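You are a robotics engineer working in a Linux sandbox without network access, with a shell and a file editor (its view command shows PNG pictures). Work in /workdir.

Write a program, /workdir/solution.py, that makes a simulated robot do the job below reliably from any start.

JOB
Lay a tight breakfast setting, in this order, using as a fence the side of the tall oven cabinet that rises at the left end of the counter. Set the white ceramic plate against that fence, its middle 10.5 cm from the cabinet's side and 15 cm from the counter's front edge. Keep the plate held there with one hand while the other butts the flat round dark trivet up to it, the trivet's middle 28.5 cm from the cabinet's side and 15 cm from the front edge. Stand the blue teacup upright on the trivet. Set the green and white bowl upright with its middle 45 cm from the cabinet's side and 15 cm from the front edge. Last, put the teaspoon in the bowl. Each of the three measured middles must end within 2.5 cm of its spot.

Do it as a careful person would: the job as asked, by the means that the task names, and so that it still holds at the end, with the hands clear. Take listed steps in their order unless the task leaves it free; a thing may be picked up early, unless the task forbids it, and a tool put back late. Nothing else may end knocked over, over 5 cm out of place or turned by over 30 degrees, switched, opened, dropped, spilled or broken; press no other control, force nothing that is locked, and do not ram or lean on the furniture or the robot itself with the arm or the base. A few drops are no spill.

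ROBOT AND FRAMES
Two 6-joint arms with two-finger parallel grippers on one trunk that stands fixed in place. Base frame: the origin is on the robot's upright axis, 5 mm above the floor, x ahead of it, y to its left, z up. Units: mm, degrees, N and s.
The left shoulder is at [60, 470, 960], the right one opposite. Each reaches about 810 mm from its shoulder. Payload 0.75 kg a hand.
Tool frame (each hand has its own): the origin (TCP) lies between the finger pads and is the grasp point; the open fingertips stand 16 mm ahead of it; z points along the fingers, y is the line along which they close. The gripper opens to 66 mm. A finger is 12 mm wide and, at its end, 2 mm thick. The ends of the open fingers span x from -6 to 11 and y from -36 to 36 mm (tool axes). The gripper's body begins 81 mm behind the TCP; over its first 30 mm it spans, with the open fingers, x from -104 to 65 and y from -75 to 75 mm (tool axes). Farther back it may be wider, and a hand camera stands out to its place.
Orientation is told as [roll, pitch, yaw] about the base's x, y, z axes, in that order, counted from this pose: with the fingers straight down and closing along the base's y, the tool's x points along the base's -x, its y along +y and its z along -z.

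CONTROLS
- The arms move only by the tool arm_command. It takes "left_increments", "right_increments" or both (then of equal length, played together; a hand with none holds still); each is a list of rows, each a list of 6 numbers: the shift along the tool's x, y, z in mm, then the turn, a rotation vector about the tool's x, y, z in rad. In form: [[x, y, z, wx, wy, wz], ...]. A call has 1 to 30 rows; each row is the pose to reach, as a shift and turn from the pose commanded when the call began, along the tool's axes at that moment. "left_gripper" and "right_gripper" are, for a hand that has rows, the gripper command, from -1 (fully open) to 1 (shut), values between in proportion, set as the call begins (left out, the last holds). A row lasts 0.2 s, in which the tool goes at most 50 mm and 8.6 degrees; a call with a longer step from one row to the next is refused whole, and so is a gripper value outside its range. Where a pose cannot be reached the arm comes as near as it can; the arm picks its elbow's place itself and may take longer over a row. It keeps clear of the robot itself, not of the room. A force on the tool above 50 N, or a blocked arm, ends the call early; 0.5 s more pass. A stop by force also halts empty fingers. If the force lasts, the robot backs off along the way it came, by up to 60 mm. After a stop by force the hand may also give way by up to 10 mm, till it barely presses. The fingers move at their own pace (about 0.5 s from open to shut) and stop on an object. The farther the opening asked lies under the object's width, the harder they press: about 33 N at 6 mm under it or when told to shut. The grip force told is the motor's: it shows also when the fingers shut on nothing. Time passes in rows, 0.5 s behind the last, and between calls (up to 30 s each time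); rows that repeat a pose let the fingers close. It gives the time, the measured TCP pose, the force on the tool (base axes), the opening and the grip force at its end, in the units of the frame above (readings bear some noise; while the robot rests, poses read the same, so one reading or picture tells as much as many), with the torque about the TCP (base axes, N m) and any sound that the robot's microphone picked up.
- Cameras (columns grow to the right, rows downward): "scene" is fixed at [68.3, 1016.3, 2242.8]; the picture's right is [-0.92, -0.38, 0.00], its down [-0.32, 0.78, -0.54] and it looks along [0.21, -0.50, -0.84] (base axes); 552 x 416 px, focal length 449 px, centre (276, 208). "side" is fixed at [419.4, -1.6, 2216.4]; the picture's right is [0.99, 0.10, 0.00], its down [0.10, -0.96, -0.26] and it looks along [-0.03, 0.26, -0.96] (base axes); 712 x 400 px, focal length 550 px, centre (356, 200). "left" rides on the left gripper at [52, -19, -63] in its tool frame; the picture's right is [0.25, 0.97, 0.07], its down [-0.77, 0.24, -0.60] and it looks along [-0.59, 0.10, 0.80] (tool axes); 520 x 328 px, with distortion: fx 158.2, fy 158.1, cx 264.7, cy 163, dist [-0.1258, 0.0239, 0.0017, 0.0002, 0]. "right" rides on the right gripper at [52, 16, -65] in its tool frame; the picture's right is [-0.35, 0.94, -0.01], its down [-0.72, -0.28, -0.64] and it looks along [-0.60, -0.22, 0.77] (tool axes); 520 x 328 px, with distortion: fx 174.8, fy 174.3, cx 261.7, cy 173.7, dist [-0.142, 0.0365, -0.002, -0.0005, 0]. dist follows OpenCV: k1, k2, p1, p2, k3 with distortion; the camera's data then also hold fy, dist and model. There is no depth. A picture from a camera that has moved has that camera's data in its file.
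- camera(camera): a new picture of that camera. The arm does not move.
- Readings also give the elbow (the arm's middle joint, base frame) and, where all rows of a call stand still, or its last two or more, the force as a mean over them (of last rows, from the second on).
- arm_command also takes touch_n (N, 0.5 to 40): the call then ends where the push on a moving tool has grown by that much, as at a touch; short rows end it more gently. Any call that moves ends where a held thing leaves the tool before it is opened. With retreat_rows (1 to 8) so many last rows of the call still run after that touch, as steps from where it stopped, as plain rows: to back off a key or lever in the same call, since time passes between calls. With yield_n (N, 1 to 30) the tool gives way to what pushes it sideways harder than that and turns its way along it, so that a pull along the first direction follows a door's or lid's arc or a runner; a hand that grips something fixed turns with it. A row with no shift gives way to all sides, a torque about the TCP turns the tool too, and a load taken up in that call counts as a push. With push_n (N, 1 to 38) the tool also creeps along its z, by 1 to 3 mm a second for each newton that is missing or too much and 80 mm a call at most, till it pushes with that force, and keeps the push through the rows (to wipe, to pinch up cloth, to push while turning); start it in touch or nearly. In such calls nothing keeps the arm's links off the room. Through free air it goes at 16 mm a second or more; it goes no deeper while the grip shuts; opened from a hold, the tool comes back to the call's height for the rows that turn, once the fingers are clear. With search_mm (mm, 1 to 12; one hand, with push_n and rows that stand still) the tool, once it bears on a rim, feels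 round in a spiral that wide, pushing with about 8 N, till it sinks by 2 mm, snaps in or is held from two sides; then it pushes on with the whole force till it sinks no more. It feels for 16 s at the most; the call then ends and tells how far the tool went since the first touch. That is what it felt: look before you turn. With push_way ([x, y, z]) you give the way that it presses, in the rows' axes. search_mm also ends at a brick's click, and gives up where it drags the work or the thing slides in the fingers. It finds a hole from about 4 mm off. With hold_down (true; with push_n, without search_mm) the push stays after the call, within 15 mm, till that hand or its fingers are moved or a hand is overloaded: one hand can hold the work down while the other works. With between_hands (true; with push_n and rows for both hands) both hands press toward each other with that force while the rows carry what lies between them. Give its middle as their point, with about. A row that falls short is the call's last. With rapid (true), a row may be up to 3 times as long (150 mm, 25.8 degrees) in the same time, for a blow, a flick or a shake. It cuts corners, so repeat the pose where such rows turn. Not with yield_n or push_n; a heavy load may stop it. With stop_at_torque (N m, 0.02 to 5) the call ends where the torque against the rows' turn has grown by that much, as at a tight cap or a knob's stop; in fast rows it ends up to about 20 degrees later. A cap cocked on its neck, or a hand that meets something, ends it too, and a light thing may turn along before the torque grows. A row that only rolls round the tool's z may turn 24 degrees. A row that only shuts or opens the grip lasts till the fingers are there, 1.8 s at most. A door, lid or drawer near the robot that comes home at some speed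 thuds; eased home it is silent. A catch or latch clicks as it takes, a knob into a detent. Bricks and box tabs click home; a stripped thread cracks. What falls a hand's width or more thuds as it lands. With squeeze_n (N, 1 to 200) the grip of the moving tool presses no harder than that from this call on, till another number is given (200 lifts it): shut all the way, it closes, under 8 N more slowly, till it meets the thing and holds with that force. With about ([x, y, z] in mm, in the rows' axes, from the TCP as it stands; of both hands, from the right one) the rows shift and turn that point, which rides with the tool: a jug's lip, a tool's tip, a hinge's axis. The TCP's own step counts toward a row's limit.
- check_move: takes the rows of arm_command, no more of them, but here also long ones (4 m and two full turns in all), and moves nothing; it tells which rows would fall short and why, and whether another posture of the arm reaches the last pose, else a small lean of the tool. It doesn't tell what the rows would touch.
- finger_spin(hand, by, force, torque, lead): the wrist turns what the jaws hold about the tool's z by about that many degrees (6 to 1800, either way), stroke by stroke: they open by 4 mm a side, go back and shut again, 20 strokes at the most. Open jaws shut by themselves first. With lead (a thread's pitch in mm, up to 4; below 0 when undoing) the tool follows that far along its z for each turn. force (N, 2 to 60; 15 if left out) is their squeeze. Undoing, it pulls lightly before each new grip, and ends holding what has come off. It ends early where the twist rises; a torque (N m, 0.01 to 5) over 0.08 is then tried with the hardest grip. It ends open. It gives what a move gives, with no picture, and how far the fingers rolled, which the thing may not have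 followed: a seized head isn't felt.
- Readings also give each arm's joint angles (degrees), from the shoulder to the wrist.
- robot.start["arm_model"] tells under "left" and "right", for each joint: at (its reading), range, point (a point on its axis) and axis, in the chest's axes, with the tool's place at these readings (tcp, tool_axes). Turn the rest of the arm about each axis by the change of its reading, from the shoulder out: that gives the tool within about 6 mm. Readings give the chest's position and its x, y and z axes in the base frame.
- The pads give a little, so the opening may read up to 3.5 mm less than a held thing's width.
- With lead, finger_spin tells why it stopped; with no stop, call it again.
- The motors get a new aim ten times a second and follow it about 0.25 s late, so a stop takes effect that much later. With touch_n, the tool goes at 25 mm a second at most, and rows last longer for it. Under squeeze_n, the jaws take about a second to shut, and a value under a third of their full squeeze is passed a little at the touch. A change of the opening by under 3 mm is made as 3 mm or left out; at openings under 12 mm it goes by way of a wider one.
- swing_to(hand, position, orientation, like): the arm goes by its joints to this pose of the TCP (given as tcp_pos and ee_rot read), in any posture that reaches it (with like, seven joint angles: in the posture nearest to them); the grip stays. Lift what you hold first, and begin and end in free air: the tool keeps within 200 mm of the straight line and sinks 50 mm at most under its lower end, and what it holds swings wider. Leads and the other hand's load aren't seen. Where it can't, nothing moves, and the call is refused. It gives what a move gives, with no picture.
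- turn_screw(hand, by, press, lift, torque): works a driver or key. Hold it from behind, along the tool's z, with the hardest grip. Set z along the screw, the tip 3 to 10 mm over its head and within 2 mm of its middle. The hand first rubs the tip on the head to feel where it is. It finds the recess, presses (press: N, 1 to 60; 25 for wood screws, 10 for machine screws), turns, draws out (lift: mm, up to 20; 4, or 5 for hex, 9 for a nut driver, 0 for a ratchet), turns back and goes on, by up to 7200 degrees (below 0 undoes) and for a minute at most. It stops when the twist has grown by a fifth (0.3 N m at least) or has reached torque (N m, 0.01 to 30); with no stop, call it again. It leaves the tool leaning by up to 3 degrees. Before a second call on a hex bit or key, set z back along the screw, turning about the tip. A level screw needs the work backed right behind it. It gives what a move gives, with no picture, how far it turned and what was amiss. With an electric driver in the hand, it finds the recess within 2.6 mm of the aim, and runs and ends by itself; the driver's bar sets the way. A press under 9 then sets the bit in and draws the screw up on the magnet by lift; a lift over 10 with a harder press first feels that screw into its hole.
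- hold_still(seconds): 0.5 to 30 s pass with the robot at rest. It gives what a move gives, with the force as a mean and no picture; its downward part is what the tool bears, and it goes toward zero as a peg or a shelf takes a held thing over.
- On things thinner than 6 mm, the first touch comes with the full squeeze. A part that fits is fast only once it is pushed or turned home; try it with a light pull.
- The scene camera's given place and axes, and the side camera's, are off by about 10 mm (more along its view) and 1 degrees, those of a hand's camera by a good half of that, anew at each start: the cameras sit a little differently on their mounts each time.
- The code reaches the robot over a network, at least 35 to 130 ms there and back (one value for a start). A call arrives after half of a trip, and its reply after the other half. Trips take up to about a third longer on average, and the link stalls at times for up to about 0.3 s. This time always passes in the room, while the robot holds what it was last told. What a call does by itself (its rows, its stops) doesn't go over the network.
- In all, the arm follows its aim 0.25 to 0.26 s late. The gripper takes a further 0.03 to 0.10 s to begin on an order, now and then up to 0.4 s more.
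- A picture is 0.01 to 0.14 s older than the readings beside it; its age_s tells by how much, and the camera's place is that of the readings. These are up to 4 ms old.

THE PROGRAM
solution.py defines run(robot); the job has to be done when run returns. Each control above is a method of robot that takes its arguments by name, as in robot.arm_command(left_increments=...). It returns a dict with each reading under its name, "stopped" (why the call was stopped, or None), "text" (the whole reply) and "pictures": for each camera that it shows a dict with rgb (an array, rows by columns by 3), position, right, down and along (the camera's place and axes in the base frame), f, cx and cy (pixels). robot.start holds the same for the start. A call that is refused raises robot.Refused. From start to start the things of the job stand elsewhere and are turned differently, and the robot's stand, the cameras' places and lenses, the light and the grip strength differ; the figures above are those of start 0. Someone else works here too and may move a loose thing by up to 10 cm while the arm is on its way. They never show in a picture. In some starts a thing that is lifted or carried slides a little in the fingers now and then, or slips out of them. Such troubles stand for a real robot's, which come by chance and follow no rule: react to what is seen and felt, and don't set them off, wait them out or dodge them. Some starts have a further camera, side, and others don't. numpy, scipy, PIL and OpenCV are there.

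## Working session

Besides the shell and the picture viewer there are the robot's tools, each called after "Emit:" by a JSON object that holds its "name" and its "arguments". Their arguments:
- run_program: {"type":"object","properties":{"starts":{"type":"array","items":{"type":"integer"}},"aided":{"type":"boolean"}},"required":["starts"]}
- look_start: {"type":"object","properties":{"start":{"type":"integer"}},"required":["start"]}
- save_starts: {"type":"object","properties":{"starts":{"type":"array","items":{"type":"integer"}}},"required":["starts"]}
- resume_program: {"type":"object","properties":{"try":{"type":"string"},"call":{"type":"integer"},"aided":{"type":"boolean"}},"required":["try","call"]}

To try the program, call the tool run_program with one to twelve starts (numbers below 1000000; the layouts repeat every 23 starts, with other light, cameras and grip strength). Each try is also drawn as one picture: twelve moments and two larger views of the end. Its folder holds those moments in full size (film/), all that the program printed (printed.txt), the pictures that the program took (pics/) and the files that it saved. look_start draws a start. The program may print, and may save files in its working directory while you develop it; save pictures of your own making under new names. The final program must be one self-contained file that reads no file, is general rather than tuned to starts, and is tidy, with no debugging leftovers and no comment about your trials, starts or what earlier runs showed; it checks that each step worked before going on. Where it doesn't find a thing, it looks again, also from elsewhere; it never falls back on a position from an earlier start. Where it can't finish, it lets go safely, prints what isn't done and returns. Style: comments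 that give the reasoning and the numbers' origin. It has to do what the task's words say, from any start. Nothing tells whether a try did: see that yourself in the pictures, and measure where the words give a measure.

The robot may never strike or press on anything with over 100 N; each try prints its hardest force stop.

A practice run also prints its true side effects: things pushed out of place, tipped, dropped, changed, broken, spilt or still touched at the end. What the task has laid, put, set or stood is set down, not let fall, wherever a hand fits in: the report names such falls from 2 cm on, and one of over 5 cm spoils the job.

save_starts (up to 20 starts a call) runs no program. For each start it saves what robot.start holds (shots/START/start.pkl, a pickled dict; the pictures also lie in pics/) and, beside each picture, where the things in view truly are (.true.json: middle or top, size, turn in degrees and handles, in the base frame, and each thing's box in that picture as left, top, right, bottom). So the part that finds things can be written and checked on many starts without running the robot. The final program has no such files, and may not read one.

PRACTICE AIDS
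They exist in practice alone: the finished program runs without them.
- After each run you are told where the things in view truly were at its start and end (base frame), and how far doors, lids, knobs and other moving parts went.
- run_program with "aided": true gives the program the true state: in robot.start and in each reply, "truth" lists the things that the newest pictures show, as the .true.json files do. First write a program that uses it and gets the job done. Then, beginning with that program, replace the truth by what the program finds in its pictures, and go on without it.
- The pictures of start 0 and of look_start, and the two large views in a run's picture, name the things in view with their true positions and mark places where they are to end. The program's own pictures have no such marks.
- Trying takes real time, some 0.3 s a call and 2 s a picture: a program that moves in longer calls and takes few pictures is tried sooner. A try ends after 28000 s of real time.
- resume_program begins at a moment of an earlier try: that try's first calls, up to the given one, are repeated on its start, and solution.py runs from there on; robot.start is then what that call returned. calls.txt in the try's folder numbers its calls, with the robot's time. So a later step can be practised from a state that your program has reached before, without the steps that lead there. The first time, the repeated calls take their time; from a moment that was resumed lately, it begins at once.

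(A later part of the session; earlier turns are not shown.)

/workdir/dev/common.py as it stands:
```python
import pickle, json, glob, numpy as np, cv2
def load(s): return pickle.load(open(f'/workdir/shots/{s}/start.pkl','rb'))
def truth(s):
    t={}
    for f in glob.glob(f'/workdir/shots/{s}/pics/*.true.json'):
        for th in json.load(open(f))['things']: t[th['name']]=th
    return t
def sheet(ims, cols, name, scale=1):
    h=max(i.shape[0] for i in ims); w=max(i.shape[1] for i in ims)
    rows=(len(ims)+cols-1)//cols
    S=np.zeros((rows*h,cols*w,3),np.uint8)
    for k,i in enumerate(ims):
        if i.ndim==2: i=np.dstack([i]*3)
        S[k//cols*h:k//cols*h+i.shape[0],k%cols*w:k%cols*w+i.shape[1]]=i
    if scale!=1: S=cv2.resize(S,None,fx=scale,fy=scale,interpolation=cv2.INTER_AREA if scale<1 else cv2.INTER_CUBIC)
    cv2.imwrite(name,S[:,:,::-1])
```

```bash
cd /workdir/dev; python3 -c "
from common import *
for s in range(40):
    d=load(s);t=truth(s)
    print(s,d['pictures']['scene']['position'],d['pictures']['scene']['f'],d['pictures'].get('side',{}).get('position'),d['left_tcp_pos'],d['right_tcp_pos'],d['chest position'], d['arm_model']['left']['point'][1])
    if s<27:
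      for n,th in t.items():
        if 'size' in th: print('    ',n,*[int(x) for x in th.get('centre',th.get('top'))],'|',*[int(x) for x in th['size']],'|',th['yaw'],th.get('tilt'))
        else: print('    ',th)
"
```

```text
0 [  68.3 1016.3 2242.8] 448.9 [ 4.1940e+02 -1.6000e+00  2.2164e+03] [293.3, 411.9, 1177.9] [300.2, -470.5, 1157.7] [0.2, -0.1, 960.2] [60.0, 470.0, 0.0]
     side plate 413 532 935 | 204 200 20 | -84.0 0
     back counter 519 502 925 | 611 448 | -84.0 None
     round trivet 382 337 930 | 153 153 10 | -84.0 0
     teacup 571 361 957 | 114 87 63 | 78.0 0
     cereal bowl 404 121 958 | 144 141 65 | 117.0 0
     teaspoon 616 255 932 | 133 27 14 | 39.0 0
     tissue box 457 -118 985 | 129 119 161 | -86.0 90
1 [ -44.4  979.5 2046.6] 500.4 [ 236.7 -123.7 2081. ] [227.9, 641.9, 1168.2] [305.4, -181.8, 1170.6] [-0.1, -0.0, 960.0] [60.0, 470.0, 0.0]
     side plate 514 114 931 | 200 197 20 | -89.0 0
     back counter 615 76 921 | 600 440 | -89.0 None
     round trivet 468 -75 925 | 150 150 10 | -89.0 0
     teacup 688 -75 952 | 112 86 62 | 98.0 0
     cereal bowl 461 -330 952 | 140 138 63 | 94.0 0
     teaspoon 609 -229 927 | 130 27 13 | 83.0 0
     {'name': 'microwave stop button', 'centre': [362.0, 629.0, 1247.0], 'handles': [[360.0, 629.0, 1247.0]], 'moves': 'slides', 'axis': [1.0, 0.02, 0.0], 'now': -0.0, 'shut_open': [0.0, 2.0]}
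     {'name': 'microwave start button', 'centre': [363.0, 569.0, 1247.0], 'handles': [[361.0, 569.0, 1247.0]], 'moves': 'slides', 'axis': [1.0, 0.02, 0.0], 'now': -0.0, 'shut_open': [0.0, 2.0]}
     {'name': 'microwave timer dial', 'centre': [354.0, 599.0, 1322.0], 'handles': [[346.0, 599.0, 1322.0]], 'moves': 'turns', 'axis': [1.0, 0.02, 0.0], 'pivot': [363.0, 599.0, 1322.0], 'now': 0.0, 'shut_open': [0.0, 300.0]}
     {'name': 'oven temperature dial', 'centre': [349.0, 536.0, 949.0], 'handles': [[341.0, 535.0, 949.0]], 'moves': 'turns', 'axis': [1.0, 0.02, 0.0], 'pivot': [358.0, 536.0, 949.0], 'now': 0.0, 'shut_open': [0.0, 280.0], 'box': [186, 138, 205, 153]}
     {'name': 'microwave door', 'centre': [371.0, 896.0, 1314.0], 'handles': [[349.0, 678.0, 1322.0]], 'moves': 'turns', 'axis': [0.0, 0.0, -1.0], 'pivot': [357.0, 1113.0, 1159.0], 'now': 0.0, 'shut_open': [0.0, 95.0], 'box': [267, 264, 481, 350]}
2 [ 339.5 -517.8 1909. ] 552.4 [ 280.8   48.1 2111.6] [226.9, 641.7, 1160.5] [295.7, -196.2, 1165.3] [0.1, -0.2, 960.0] [60.0, 470.0, 0.0]
     side plate 471 71 922 | 200 197 20 | -89.0 0
     back counter 571 33 912 | 600 440 | -89.0 None
     round trivet 424 -117 916 | 150 150 10 | -89.0 0
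     teacup 630 -139 943 | 112 86 62 | -28.0 0
     cereal bowl 399 -344 945 | 148 145 67 | -104.0 0
     teaspoon 611 -256 919 | 137 28 14 | 171.0 0
     {'name': 'microwave stop button', 'centre': [319.0, 587.0, 1238.0], 'handles': [[317.0, 587.0, 1238.0]], 'moves': 'slides', 'axis': [1.0, 0.02, 0.0], 'now': -0.0, 'shut_open': [0.0, 2.0], 'box': [145, 440, 201, 466]}
     {'name': 'oven temperature dial', 'centre': [306.0, 493.0, 940.0], 'handles': [[298.0, 493.0, 940.0]], 'moves': 'turns', 'axis': [1.0, 0.02, 0.0], 'pivot': [315.0, 494.0, 940.0], 'now': 0.0, 'shut_open': [0.0, 280.0], 'box': [13, 30, 61, 79]}
     {'name': 'microwave door', 'centre': [329.0, 854.0, 1305.0], 'handles': [[306.0, 635.0, 1313.0]], 'moves': 'turns', 'axis': [0.0, 0.0, -1.0], 'pivot': [314.0, 1071.0, 1150.0], 'now': 0.0, 'shut_open': [0.0, 95.0], 'box': [211, 139, 461, 468]}
     tissue box 498 -523 972 | 129 121 153 | -55.0 90
3 [ 416.6 -560.  1970.7] 337.6 [ 117.9    5.4 2110.5] [227.9, 642.4, 1159.2] [288.4, -206.7, 1163.0] [0.1, -0.0, 960.0] [60.0, 470.0, 0.0]
     side plate 462 35 917 | 200 197 20 | -95.0 0
     back counter 559 -13 907 | 600 440 | -95.0 None
     round trivet 397 -148 911 | 150 150 10 | -95.0 0
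     teacup 624 -58 938 | 112 86 62 | 58.0 0
     cereal bowl 351 -408 941 | 153 151 70 | 77.0 0
     teaspoon 588 -182 914 | 143 29 14 | -130.0 0
     {'name': 'microwave stop button', 'centre': [362.0, 562.0, 1233.0], 'handles': [[360.0, 563.0, 1233.0]], 'moves': 'slides', 'axis': [1.0, -0.08, 0.0], 'now': -0.0, 'shut_open': [0.0, 2.0], 'box': [38, 360, 95, 397]}
     {'name': 'microwave door', 'centre': [398.0, 828.0, 1300.0], 'handles': [[354.0, 612.0, 1308.0]], 'moves': 'turns', 'axis': [0.0, 0.0, -1.0], 'pivot': [405.0, 1045.0, 1145.0], 'now': 0.0, 'shut_open': [0.0, 95.0], 'box': [140, 249, 461, 392]}
     {'name': 'oven temperature dial', 'centre': [340.0, 471.0, 935.0], 'handles': [[332.0, 472.0, 935.0]], 'moves': 'turns', 'axis': [1.0, -0.08, 0.0], 'pivot': [349.0, 470.0, 935.0], 'now': 0.0, 'shut_open': [0.0, 280.0], 'box': [161, 112, 182, 131]}
     lid 655 -375 1032 | 76 76 15 | -35.0 0
4 [ 352.  -669.7 1681.5] 551.4 [ 379.    15.4 1965.1] [279.0, 81.0, 1157.3] [284.1, -212.0, 1180.1] [0.1, -0.0, 960.0] [60.0, 470.0, 0.0]
     side plate 490 63 918 | 200 197 20 | -84.0 0
     back counter 594 34 908 | 600 440 | -84.0 None
     round trivet 461 -129 913 | 150 150 10 | -84.0 0
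     teacup 611 -80 939 | 112 86 62 | -104.0 0
     cereal bowl 477 -329 940 | 141 139 64 | -81.0 0
     teaspoon 657 -257 915 | 131 27 13 | -158.0 0
     {'name': 'oven temperature dial', 'centre': [288.0, 468.0, 936.0], 'handles': [[280.0, 467.0, 936.0]], 'moves': 'turns', 'axis': [0.99, 0.11, 0.0], 'pivot': [297.0, 469.0, 936.0], 'now': 0.0, 'shut_open': [0.0, 280.0], 'box': [440, 152, 467, 171]}
5 [-569.3 1314.3 2184.8] 571.5 [ 405.1  123.5 2241.6] [275.3, 315.8, 1182.3] [300.1, -470.4, 1157.5] [-0.1, 0.1, 960.0] [60.0, 470.0, 0.0]
     side plate 418 558 934 | 203 200 20 | -85.0 0
     back counter 523 527 924 | 610 447 | -85.0 None
     round trivet 385 359 928 | 152 152 10 | -85.0 0
     teacup 662 473 955 | 114 87 63 | 115.0 0
     cereal bowl 445 95 959 | 156 154 71 | -11.0 0
     teaspoon 581 244 931 | 145 30 15 | -13.0 0
6 [-150.1 -950.4 2295.8] 571.5 [ 126.9  -89.4 1959.6] [308.2, 175.3, 1163.3] [274.5, -94.5, 1162.5] [0.0, -0.2, 960.1] [60.0, 470.0, 0.0]
     side plate 456 185 922 | 200 197 20 | -96.0 0
     back counter 551 135 913 | 600 440 | -96.0 None
     round trivet 386 4 917 | 150 150 10 | -96.0 0
     teacup 601 -29 943 | 112 86 62 | 16.0 0
     cereal bowl 331 -219 945 | 142 140 64 | -116.0 0
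     teaspoon 541 -116 919 | 132 27 13 | 152.0 0
     lid 584 -270 1030 | 71 71 14 | -105.0 0
     tissue box 339 -426 993 | 132 122 160 | -93.0 0
     honey jar 584 -270 973 | 83 83 121 | -105.0 0
7 [ 245.7 -490.5 1824.8] 464.4 [ 156.6  123.8 1958.2] [265.6, 118.9, 1174.8] [259.0, -132.0, 1174.8] [0.1, -0.0, 959.8] [60.0, 470.0, 0.0]
     side plate 487 180 929 | 200 197 20 | -90.0 0
     back counter 587 140 920 | 600 440 | -90.0 None
     round trivet 450 -32 924 | 150 150 10 | 90.0 0
     teacup 657 112 950 | 112 86 62 | -113.0 0
     cereal bowl 460 -291 954 | 152 150 69 | -16.0 0
     teaspoon 647 -167 927 | 141 29 14 | -150.0 0
     tissue box 514 -450 978 | 131 117 153 | -81.0 90
     lid 667 -260 1047 | 78 77 15 | -73.0 0
8 [ 105.4 -641.9 1648.1] 571.5 [ 248.6 -170.6 2008. ] [300.6, 470.5, 1175.4] [304.8, -182.6, 1179.2] [0.1, 0.1, 960.0] [60.0, 470.0, 0.0]
     side plate 550 97 932 | 200 197 20 | -97.0 0
     back counter 644 45 922 | 600 440 | -97.0 None
     round trivet 477 -83 927 | 150 150 10 | -97.0 0
     teacup 677 -129 953 | 112 86 62 | -154.0 0
     cereal bowl 463 -307 957 | 156 153 71 | -102.0 0
     teaspoon 641 -235 929 | 145 30 15 | -160.0 0
     {'name': 'oven temperature dial', 'centre': [445.0, 538.0, 950.0], 'handles': [[438.0, 539.0, 950.0]], 'moves': 'turns', 'axis': [0.99, -0.12, 0.0], 'pivot': [455.0, 537.0, 950.0], 'now': 0.0, 'shut_open': [0.0, 280.0], 'box': [249, 152, 265, 170]}
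     lid 691 -347 1050 | 78 77 15 | -88.0 0
     tissue box 489 -497 981 | 133 118 155 | -108.0 90
9 [ 187.3 -441.  1879.8] 571.5 [ 285.5  160.4 2103. ] [226.0, 639.4, 1035.9] [258.9, -130.6, 1173.3] [0.2, -0.1, 959.9] [60.0, 470.0, 0.0]
     side plate 499 114 926 | 200 197 20 | -84.0 0
     back counter 603 85 916 | 600 440 | -84.0 None
     round trivet 469 -78 920 | 150 150 10 | -84.0 0
     teacup 631 -36 947 | 112 86 62 | -97.0 0
     cereal bowl 485 -291 951 | 156 154 71 | 24.0 0
     teaspoon 658 -164 923 | 146 30 15 | -14.0 0
     {'name': 'oven temperature dial', 'centre': [296.0, 520.0, 944.0], 'handles': [[289.0, 519.0, 944.0]], 'moves': 'turns', 'axis': [0.99, 0.11, 0.0], 'pivot': [306.0, 521.0, 944.0], 'now': 0.0, 'shut_open': [0.0, 280.0], 'box': [83, 137, 126, 181]}
     {'name': 'microwave door', 'centre': [287.0, 881.0, 1309.0], 'handles': [[284.0, 661.0, 1317.0]], 'moves': 'turns', 'axis': [0.0, 0.0, -1.0], 'pivot': [253.0, 1095.0, 1154.0], 'now': 0.0, 'shut_open': [0.0, 95.0], 'box': [314, 226, 562, 366]}
10 [ 127.2 -704.7 1554.1] 525.7 [ 400.8   11.2 1951.2] [278.5, 83.4, 1141.4] [278.6, -218.8, 1142.5] [0.1, 0.1, 960.0] [60.0, 470.0, 0.0]
     side plate 458 45 903 | 197 194 20 | -87.0 0
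     back counter 558 11 893 | 590 432 | -87.0 None
     round trivet 418 -141 897 | 147 147 10 | -87.0 0
     teacup 631 -1 923 | 110 84 61 | 82.0 0
     cereal bowl 418 -328 924 | 138 136 63 | -62.0 0
     teaspoon 598 -228 899 | 129 26 13 | 174.0 0
     {'name': 'oven temperature dial', 'centre': [283.0, 455.0, 920.0], 'handles': [[275.0, 454.0, 920.0]], 'moves': 'turns', 'axis': [1.0, 0.05, 0.0], 'pivot': [292.0, 455.0, 920.0], 'now': 0.0, 'shut_open': [0.0, 280.0], 'box': [423, 124, 448, 142]}
     tissue box 503 -543 970 | 129 116 154 | -101.0 0
11 [ 153.7  605.4 1683. ] 381.1 [ 243.6 -117.  2308. ] [273.2, 101.1, 1169.9] [308.7, -176.1, 1170.7] [0.0, 0.1, 960.2] [60.0, 470.0, 0.0]
     side plate 471 124 922 | 200 197 20 | -89.0 0
     back counter 572 86 912 | 600 440 | -89.0 None
     round trivet 424 -64 917 | 150 150 10 | -89.0 0
     teacup 658 88 943 | 112 86 62 | -139.0 0
     cereal bowl 459 -251 948 | 158 156 72 | 178.0 0
     teaspoon 622 -191 920 | 147 30 15 | 116.0 0
     tissue box 479 -474 989 | 132 120 153 | -79.0 0
     lid 720 -259 1038 | 76 75 15 | -42.0 0
12 [ -41.5 -785.1 1639.8] 566.1 [ 133.3 -173.2 2141.3] [227.4, 642.2, 1190.0] [280.9, -310.2, 1193.5] [-0.0, -0.1, 960.1] [60.0, 470.0, 0.0]
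     side plate 465 -51 930 | 200 197 20 | -96.0 0
     back counter 560 -101 920 | 600 440 | -96.0 None
     round trivet 370 -250 925 | 150 150 10 | 82.0 0
     teacup 636 -155 951 | 112 86 62 | 33.0 0
     cereal bowl 363 -457 952 | 142 139 64 | 6.0 0
     teaspoon 590 -317 927 | 132 27 13 | -18.0 0
     {'name': 'microwave door', 'centre': [421.0, 744.0, 1314.0], 'handles': [[372.0, 529.0, 1321.0]], 'moves': 'turns', 'axis': [0.0, 0.0, -1.0], 'pivot': [433.0, 960.0, 1158.0], 'now': 0.0, 'shut_open': [0.0, 95.0], 'box': [98, 259, 508, 432]}
     {'name': 'oven temperature dial', 'centre': [354.0, 389.0, 948.0], 'handles': [[346.0, 389.0, 948.0]], 'moves': 'turns', 'axis': [0.99, -0.11, 0.0], 'pivot': [363.0, 388.0, 948.0], 'now': 0.0, 'shut_open': [0.0, 280.0], 'box': [116, 125, 140, 145]}
     tissue box 351 -642 996 | 129 116 152 | -89.0 0
     lid 647 -449 1038 | 72 71 14 | -115.0 0
     honey jar 647 -449 981 | 84 84 121 | -115.0 0
13 [ 342.2 -717.8 1571.7] 552.7 [ 430.   217.2 1996.3] [292.9, 411.0, 1171.8] [298.6, -191.8, 1174.6] [-0.0, -0.1, 960.0] [60.0, 470.0, 0.0]
     side plate 507 111 927 | 200 197 20 | -84.0 0
     back counter 611 81 917 | 600 440 | -84.0 None
     round trivet 475 -80 922 | 150 150 10 | -84.0 0
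     teacup 657 -63 948 | 112 86 62 | 4.0 0
     cereal bowl 467 -275 953 | 158 156 72 | 93.0 0
     teaspoon 597 -189 924 | 147 30 15 | -79.0 0
     {'name': 'oven temperature dial', 'centre': [310.0, 519.0, 945.0], 'handles': [[302.0, 518.0, 945.0]], 'moves': 'turns', 'axis': [1.0, 0.1, 0.0], 'pivot': [319.0, 520.0, 945.0], 'now': 0.0, 'shut_open': [0.0, 280.0], 'box': [346, 41, 375, 72]}
     tissue box 579 -459 976 | 131 118 152 | -44.0 90
14 [ -44.7  537.7 1921. ] 525.4 [ 419.9 -106.2 2174.5] [266.5, 408.2, 1153.5] [285.3, -553.2, 1157.2] [0.1, 0.0, 960.0] [60.0, 470.0, 0.0]
     side plate 466 417 911 | 197 194 20 | -89.0 0
     back counter 565 380 901 | 590 432 | -89.0 None
     round trivet 421 232 906 | 147 147 10 | -89.0 0
     teacup 603 242 931 | 110 84 61 | 70.0 0
     cereal bowl 443 41 934 | 144 142 65 | -153.0 0
     teaspoon 637 107 908 | 134 27 14 | 146.0 0
15 [ -51.8 -930.9 1821.5] 571.5 [ 336.2  208.8 2117. ] [226.3, 641.1, 1035.9] [302.4, -185.4, 1157.9] [-0.0, -0.0, 959.9] [60.0, 470.0, 0.0]
     side plate 488 36 915 | 200 197 20 | -86.0 0
     back counter 590 3 905 | 600 440 | -86.0 None
     round trivet 451 -154 910 | 150 150 10 | -86.0 0
     teacup 665 -52 936 | 112 86 62 | 71.0 0
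     cereal bowl 441 -348 939 | 146 144 66 | 81.0 0
     teaspoon 681 -201 912 | 136 28 14 | 140.0 0
     {'name': 'oven temperature dial', 'centre': [300.0, 448.0, 933.0], 'handles': [[292.0, 448.0, 933.0]], 'moves': 'turns', 'axis': [1.0, 0.07, 0.0], 'pivot': [309.0, 449.0, 933.0], 'now': 0.0, 'shut_open': [0.0, 280.0], 'box': [-33, 17, 44, 87]}
     {'name': 'microwave timer dial', 'centre': [301.0, 512.0, 1306.0], 'handles': [[293.0, 511.0, 1306.0]], 'moves': 'turns', 'axis': [1.0, 0.07, 0.0], 'pivot': [310.0, 512.0, 1306.0], 'now': 0.0, 'shut_open': [0.0, 300.0]}
     {'name': 'microwave door', 'centre': [303.0, 810.0, 1299.0], 'handles': [[293.0, 590.0, 1306.0]], 'moves': 'turns', 'axis': [0.0, 0.0, -1.0], 'pivot': [277.0, 1025.0, 1143.0], 'now': 0.0, 'shut_open': [0.0, 95.0], 'box': [188, 242, 431, 332]}
     {'name': 'oven light button', 'centre': [264.0, 1054.0, 919.0], 'handles': [[262.0, 1054.0, 919.0]], 'moves': 'slides', 'axis': [1.0, 0.07, 0.0], 'now': -0.0, 'shut_open': [0.0, 2.0], 'box': [413, 121, 421, 130]}
     lid 688 -368 1016 | 67 67 13 | -62.0 0
16 [-649.   750.4 1853.6] 571.5 [ 260.5   34.2 2258. ] [271.6, 422.7, 1184.8] [227.3, -642.0, 1157.4] [0.0, 0.0, 960.3] [60.0, 470.0, 0.0]
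     side plate 390 429 939 | 203 200 20 | -86.0 0
     back counter 494 394 929 | 609 447 | -86.0 None
     round trivet 351 233 933 | 152 152 10 | -86.0 0
     teacup 567 376 960 | 114 87 63 | 80.0 0
     cereal bowl 388 12 963 | 151 149 69 | -8.0 0
     teaspoon 557 128 936 | 141 29 14 | 80.0 0
     {'name': 'first back drawer', 'centre': [450.0, 481.0, 780.0], 'handles': [[264.0, 469.0, 736.0]], 'moves': 'slides', 'axis': [-1.0, -0.06, 0.0], 'now': 0.0, 'shut_open': [0.0, 386.0]}
17 [-438.   716.7 2104.1] 571.5 [4.217e+02 8.000e-01 2.205e+03] [276.8, 313.7, 1173.6] [300.4, -470.3, 1157.1] [-0.0, -0.1, 960.1] [60.0, 470.0, 0.0]
     side plate 408 523 927 | 200 197 20 | -83.0 0
     back counter 512 495 917 | 600 440 | -83.0 None
     round trivet 380 331 922 | 150 150 10 | -83.0 0
     teacup 585 318 948 | 112 86 62 | 14.0 0
     cereal bowl 407 141 952 | 152 150 69 | -82.0 0
     teaspoon 601 220 924 | 141 29 14 | 2.0 0
     lid 626 130 1035 | 72 71 14 | -121.0 0
     honey jar 626 130 978 | 84 84 121 | -121.0 0
18 [ 158.3 -699.3 1666.9] 538.6 [ 471.9  250.8 1999.1] [293.0, 410.8, 1164.1] [287.2, -208.3, 1166.7] [-0.1, -0.0, 960.1] [60.0, 470.0, 0.0]
     side plate 514 91 918 | 200 197 20 | -94.0 0
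     back counter 611 43 908 | 600 440 | -94.0 None
     round trivet 451 -93 913 | 150 150 10 | -94.0 0
     teacup 623 -109 939 | 112 86 62 | -101.0 0
     cereal bowl 434 -379 944 | 159 157 72 | 173.0 0
     teaspoon 621 -246 916 | 148 30 15 | -178.0 0
     {'name': 'oven temperature dial', 'centre': [388.0, 526.0, 936.0], 'handles': [[380.0, 526.0, 936.0]], 'moves': 'turns', 'axis': [1.0, -0.07, 0.0], 'pivot': [397.0, 525.0, 936.0], 'now': 0.0, 'shut_open': [0.0, 280.0], 'box': [316, 138, 336, 158]}
     lid 640 -332 1034 | 76 76 15 | -61.0 0
     honey jar 640 -332 973 | 89 89 130 | -61.0 0
     tissue box 458 -547 984 | 131 121 152 | -94.0 0
19 [ -12.   769.7 1735. ] 571.5 [  70.3   21.  2076.4] [227.0, 641.9, 1156.7] [301.5, -186.3, 1179.8] [0.2, 0.0, 960.1] [60.0, 470.0, 0.0]
     side plate 463 94 934 | 200 197 20 | -89.0 0
     back counter 563 55 924 | 600 440 | -89.0 None
     round trivet 426 -142 928 | 150 150 10 | 177.0 0
     teacup 600 -84 955 | 112 86 62 | 173.0 0
     cereal bowl 426 -364 959 | 154 152 70 | -22.0 0
     teaspoon 622 -225 931 | 143 29 15 | 29.0 0
     {'name': 'microwave stop button', 'centre': [314.0, 610.0, 1250.0], 'handles': [[312.0, 610.0, 1250.0]], 'moves': 'slides', 'axis': [1.0, 0.01, 0.0], 'now': -0.0, 'shut_open': [0.0, 2.0], 'box': [183, 347, 202, 352]}
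     {'name': 'microwave timer dial', 'centre': [305.0, 580.0, 1325.0], 'handles': [[298.0, 579.0, 1325.0]], 'moves': 'turns', 'axis': [1.0, 0.01, 0.0], 'pivot': [315.0, 580.0, 1325.0], 'now': 0.0, 'shut_open': [0.0, 300.0]}
     {'name': 'oven temperature dial', 'centre': [300.0, 516.0, 952.0], 'handles': [[292.0, 516.0, 952.0]], 'moves': 'turns', 'axis': [1.0, 0.01, 0.0], 'pivot': [309.0, 517.0, 952.0], 'now': 0.0, 'shut_open': [0.0, 280.0], 'box': [115, 53, 149, 85]}
     {'name': 'microwave door', 'centre': [325.0, 877.0, 1318.0], 'handles': [[302.0, 659.0, 1325.0]], 'moves': 'turns', 'axis': [0.0, 0.0, -1.0], 'pivot': [312.0, 1094.0, 1162.0], 'now': 0.0, 'shut_open': [0.0, 95.0], 'box': [226, 207, 752, 471]}
     lid 635 -309 1049 | 76 75 15 | -125.0 0
     honey jar 635 -309 988 | 89 89 129 | -125.0 0
     tissue box 470 -527 1000 | 131 122 153 | -71.0 0
20 [ 156.7  593.6 1754.7] 501.1 [ 358.5  -45.6 2034.5] [300.3, 470.4, 1159.9] [292.1, -200.9, 1162.2] [0.1, -0.0, 960.2] [60.0, 470.0, 0.0]
     side plate 522 89 920 | 200 197 20 | -95.0 0
     back counter 618 40 910 | 600 440 | -95.0 None
     round trivet 456 -94 914 | 150 150 10 | -95.0 0
     teacup 623 -82 941 | 112 86 62 | -108.0 0
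     cereal bowl 393 -348 942 | 145 143 66 | -1.0 0
     teaspoon 624 -254 916 | 135 28 14 | 80.0 0
     {'name': 'microwave start button', 'centre': [418.0, 557.0, 1236.0], 'handles': [[417.0, 557.0, 1236.0]], 'moves': 'slides', 'axis': [1.0, -0.08, 0.0], 'now': -0.0, 'shut_open': [0.0, 2.0], 'box': [313, 322, 334, 334]}
     {'name': 'oven temperature dial', 'centre': [401.0, 525.0, 938.0], 'handles': [[393.0, 526.0, 938.0]], 'moves': 'turns', 'axis': [1.0, -0.08, 0.0], 'pivot': [410.0, 525.0, 938.0], 'now': 0.0, 'shut_open': [0.0, 280.0], 'box': [265, 135, 282, 153]}
     tissue box 445 -517 988 | 127 121 157 | -85.0 0
21 [  44.5  870.1 1650.6] 515.0 [ 259.9  102.5 2119.3] [227.1, 640.4, 1036.3] [297.2, -192.6, 1173.6] [-0.1, 0.1, 959.8] [60.0, 470.0, 0.0]
     side plate 489 98 928 | 200 197 20 | -90.0 0
     back counter 589 58 918 | 600 440 | -90.0 None
     round trivet 438 -89 922 | 150 150 10 | -90.0 0
     teacup 658 -35 949 | 112 86 62 | 2.0 0
     cereal bowl 408 -328 952 | 151 149 69 | 10.0 0
     teaspoon 575 -223 925 | 141 29 14 | 81.0 0
     {'name': 'microwave stop button', 'centre': [349.0, 617.0, 1244.0], 'handles': [[347.0, 617.0, 1244.0]], 'moves': 'slides', 'axis': [1.0, -0.01, 0.0], 'now': -0.0, 'shut_open': [0.0, 2.0]}
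     {'name': 'microwave start button', 'centre': [349.0, 557.0, 1244.0], 'handles': [[347.0, 557.0, 1244.0]], 'moves': 'slides', 'axis': [1.0, -0.01, 0.0], 'now': -0.0, 'shut_open': [0.0, 2.0]}
     {'name': 'microwave timer dial', 'centre': [340.0, 587.0, 1319.0], 'handles': [[332.0, 587.0, 1319.0]], 'moves': 'turns', 'axis': [1.0, -0.01, 0.0], 'pivot': [349.0, 587.0, 1319.0], 'now': 0.0, 'shut_open': [0.0, 300.0]}
     {'name': 'microwave door', 'centre': [365.0, 884.0, 1312.0], 'handles': [[338.0, 666.0, 1319.0]], 'moves': 'turns', 'axis': [0.0, 0.0, -1.0], 'pivot': [356.0, 1101.0, 1156.0], 'now': 0.0, 'shut_open': [0.0, 95.0]}
     tissue box 496 -501 994 | 131 116 153 | -33.0 0
22 [ 115.9  743.5 1819.2] 493.6 [ 299.8   92.8 2117.4] [224.9, 641.0, 1036.2] [299.8, -189.3, 1156.0] [-0.2, -0.1, 960.2] [60.1, 470.0, 0.0]
     side plate 478 55 908 | 197 194 20 | -91.0 0
     back counter 576 15 898 | 590 433 | -91.0 None
     round trivet 426 -130 903 | 147 147 10 | -91.0 0
     teacup 643 -65 929 | 110 84 61 | 92.0 0
     cereal bowl 404 -343 934 | 157 155 71 | -106.0 0
     teaspoon 652 -244 906 | 146 30 15 | -93.0 0
     {'name': 'microwave start button', 'centre': [342.0, 507.0, 1219.0], 'handles': [[341.0, 507.0, 1219.0]], 'moves': 'slides', 'axis': [1.0, -0.01, 0.0], 'now': -0.0, 'shut_open': [0.0, 1.0]}
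     {'name': 'microwave timer dial', 'centre': [334.0, 537.0, 1292.0], 'handles': [[327.0, 537.0, 1292.0]], 'moves': 'turns', 'axis': [1.0, -0.01, 0.0], 'pivot': [343.0, 537.0, 1292.0], 'now': 0.0, 'shut_open': [0.0, 300.0]}
     {'name': 'microwave door', 'centre': [360.0, 829.0, 1285.0], 'handles': [[332.0, 614.0, 1292.0]], 'moves': 'turns', 'axis': [0.0, 0.0, -1.0], 'pivot': [353.0, 1042.0, 1132.0], 'now': -0.0, 'shut_open': [0.0, 95.0]}
     lid 679 -379 1014 | 71 70 14 | -81.0 0
23 [-361.7  918.7 2054.3] 571.5 [ 188.9  201.5 2193. ] [301.0, 382.2, 1177.7] [300.1, -470.6, 1157.4] [-0.1, 0.1, 959.8] [60.0, 470.0, 0.0]
     side plate 413 532 935 | 204 200 20 | -84.0 0
     back counter 519 502 925 | 611 448 | -84.0 None
     round trivet 382 337 930 | 153 153 10 | -84.0 0
     teacup 571 361 957 | 114 87 63 | 78.0 0
     cereal bowl 404 121 958 | 144 141 65 | 117.0 0
     teaspoon 616 255 932 | 133 27 14 | 39.0 0
     tissue box 457 -118 985 | 129 119 161 | -86.0 90
24 [  96.8 -435.5 1877.9] 484.2 [ 190.7  298.5 2081.9] [228.2, 641.8, 1168.4] [263.5, -122.8, 1170.0] [-0.1, -0.0, 959.9] [60.0, 470.0, 0.0]
     side plate 514 114 931 | 200 197 20 | -89.0 0
     back counter 615 75 921 | 600 440 | -89.0 None
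     round trivet 468 -75 925 | 150 150 10 | -89.0 0
     teacup 688 -75 952 | 112 86 62 | 98.0 0
     cereal bowl 461 -330 952 | 140 138 63 | 94.0 0
     teaspoon 609 -229 927 | 130 27 13 | 83.0 0
     {'name': 'oven temperature dial', 'centre': [349.0, 535.0, 949.0], 'handles': [[341.0, 535.0, 949.0]], 'moves': 'turns', 'axis': [1.0, 0.02, 0.0], 'pivot': [358.0, 536.0, 949.0], 'now': 0.0, 'shut_open': [0.0, 280.0]}
     {'name': 'microwave door', 'centre': [372.0, 896.0, 1314.0], 'handles': [[350.0, 678.0, 1322.0]], 'moves': 'turns', 'axis': [0.0, 0.0, -1.0], 'pivot': [358.0, 1113.0, 1159.0], 'now': 0.0, 'shut_open': [0.0, 95.0], 'box': [221, 272, 514, 395]}
25 [ 260.2 -606.4 1813. ] 556.9 [ 153.3  -78.  2063.5] [225.9, 640.7, 1161.9] [274.8, -224.6, 1165.8] [0.0, -0.1, 959.9] [60.0, 470.0, 0.0]
     side plate 471 71 922 | 200 197 20 | -89.0 0
     back counter 571 33 912 | 600 440 | -89.0 None
     round trivet 424 -117 916 | 150 150 10 | -89.0 0
     teacup 630 -139 943 | 112 86 62 | -28.0 0
     cereal bowl 399 -344 945 | 148 145 67 | -104.0 0
     teaspoon 611 -256 919 | 137 28 14 | 171.0 0
     {'name': 'oven temperature dial', 'centre': [306.0, 493.0, 940.0], 'handles': [[298.0, 493.0, 940.0]], 'moves': 'turns', 'axis': [1.0, 0.02, 0.0], 'pivot': [315.0, 494.0, 940.0], 'now': 0.0, 'shut_open': [0.0, 280.0], 'box': [115, 62, 149, 95]}
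     {'name': 'microwave door', 'centre': [329.0, 854.0, 1305.0], 'handles': [[306.0, 635.0, 1313.0]], 'moves': 'turns', 'axis': [0.0, 0.0, -1.0], 'pivot': [314.0, 1071.0, 1150.0], 'now': 0.0, 'shut_open': [0.0, 95.0], 'box': [229, 192, 612, 391]}
     tissue box 498 -523 972 | 129 121 153 | -55.0 90
26 [ 274.8 -557.3 1952.9] 374.3 [ 325.1   83.6 2159.9] [227.7, 642.7, 1159.0] [281.3, -215.9, 1163.0] [-0.0, 0.1, 960.0] [60.0, 470.0, 0.0]
     side plate 462 35 917 | 200 197 20 | -95.0 0
     back counter 559 -13 907 | 600 440 | -95.0 None
     round trivet 397 -148 911 | 150 150 10 | -95.0 0
     teacup 624 -58 938 | 112 86 62 | 58.0 0
     cereal bowl 351 -408 941 | 153 151 70 | 77.0 0
     teaspoon 588 -182 914 | 143 29 14 | -130.0 0
     {'name': 'microwave timer dial', 'centre': [351.0, 533.0, 1308.0], 'handles': [[343.0, 534.0, 1308.0]], 'moves': 'turns', 'axis': [1.0, -0.08, 0.0], 'pivot': [360.0, 532.0, 1308.0], 'now': 0.0, 'shut_open': [0.0, 300.0]}
     {'name': 'microwave door', 'centre': [398.0, 828.0, 1300.0], 'handles': [[354.0, 612.0, 1308.0]], 'moves': 'turns', 'axis': [0.0, 0.0, -1.0], 'pivot': [405.0, 1044.0, 1145.0], 'now': 0.0, 'shut_open': [0.0, 95.0], 'box': [151, 244, 477, 399]}
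     {'name': 'oven temperature dial', 'centre': [340.0, 471.0, 935.0], 'handles': [[332.0, 472.0, 935.0]], 'moves': 'turns', 'axis': [1.0, -0.08, 0.0], 'pivot': [349.0, 470.0, 935.0], 'now': 0.0, 'shut_open': [0.0, 280.0], 'box': [145, 104, 168, 125]}
     lid 655 -375 1032 | 76 76 15 | -35.0 0
     tissue box 443 -572 985 | 130 120 157 | -69.0 0
27 [ 349.5 -574.2 1771. ] 563.7 [ 200.5   49.3 1914.3] [278.9, 81.9, 1157.1] [298.8, -190.4, 1158.5] [0.1, -0.1, 960.2] [60.0, 470.0, 0.0]
28 [-296.   913.6 2139.6] 571.5 [ 209.3   48.9 2202.8] [315.6, 399.4, 1182.1] [300.4, -470.3, 1157.5] [0.1, 0.0, 960.0] [60.0, 470.0, 0.0]
29 [ -25.7  488.2 1758. ] 422.1 [ 456.1  107.4 2030.1] [268.2, 110.6, 1162.7] [293.2, -410.9, 1157.2] [0.2, -0.0, 960.0] [60.0, 470.0, 0.0]
30 [ 229.  -462.7 1838.3] 468.7 [ 389.4  218.7 2004.6] [293.3, 411.4, 1170.5] [273.5, -98.2, 1174.5] [0.1, 0.1, 959.9] [60.0, 470.0, 0.0]
31 [ 247.1  777.6 1616. ] 433.8 [ 541.5   91.8 2074.2] [300.4, 470.5, 1176.0] [304.3, -183.5, 1179.5] [-0.1, -0.0, 960.1] [60.0, 470.0, 0.0]
32 [ 235.1 -546.5 1751.7] 565.9 [ 214.3  165.  1927.7] [275.0, 93.6, 1172.5] [297.9, -191.9, 1173.4] [0.1, 0.0, 959.9] [60.0, 470.0, 0.0]
33 [ 265.3 -512.4 1889.4] 571.5 [ 284.8  112.5 2109.9] [224.6, 639.3, 908.8] [296.7, -193.9, 1142.1] [0.0, 0.0, 959.8] [60.0, 470.0, 0.0]
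34 [ 355.3 -492.3 1809. ] 515.2 [ 331.   -35.8 2329.1] [265.8, 118.7, 1169.8] [254.8, -139.2, 1170.6] [0.0, -0.3, 960.0] [60.0, 470.0, 0.0]
35 [-315.  -643.5 2122.8] 571.5 [ 288.1  150.  2191.8] [227.6, 642.2, 1168.3] [308.9, -404.7, 1172.0] [0.0, 0.0, 959.8] [60.0, 470.0, 0.0]
36 [ 282.8 -513.5 1789. ] 571.4 [ 481.5  160.3 2009.4] [292.8, 410.9, 1171.9] [296.7, -195.1, 1174.7] [-0.0, 0.2, 960.0] [60.0, 470.0, 0.0]
37 [  -7.   729.5 2274.7] 571.5 [ 365.   216.1 2172. ] [242.6, 341.2, 1208.2] [285.3, -553.1, 1157.4] [-0.0, 0.1, 960.0] [60.0, 470.0, 0.0]
38 [ 248.2 -647.3 1751. ] 571.5 [ 133.8  104.4 2070.5] [225.9, 641.1, 1035.8] [295.0, -196.8, 1158.3] [0.1, -0.0, 960.0] [60.0, 470.0, 0.0]
39 [-603.8  736.3 1930.1] 571.5 [ 189.2 -133.6 2231.6] [263.3, 325.8, 1184.7] [227.3, -642.0, 1157.5] [0.1, 0.0, 960.0] [60.0, 470.0, 0.0]
```

```bash
cd /workdir/dev; mkdir -p v; python3 -c "
from common import *
for c in ['scene','side','left','right']:
    ims=[]
    for s in range(24):
        d=load(s);im=d['pictures'][c]['rgb'].copy();cv2.putText(im,str(s),(5,25),0,1,(255,0,0),2);ims.append(im)
    sheet(ims[:12],3 if c=='side' else 4,f'v/{c}_a.png',0.9)
    sheet(ims[12:],3 if c=='side' else 4,f'v/{c}_b.png',0.9)
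"
```

```text
(no output)
```

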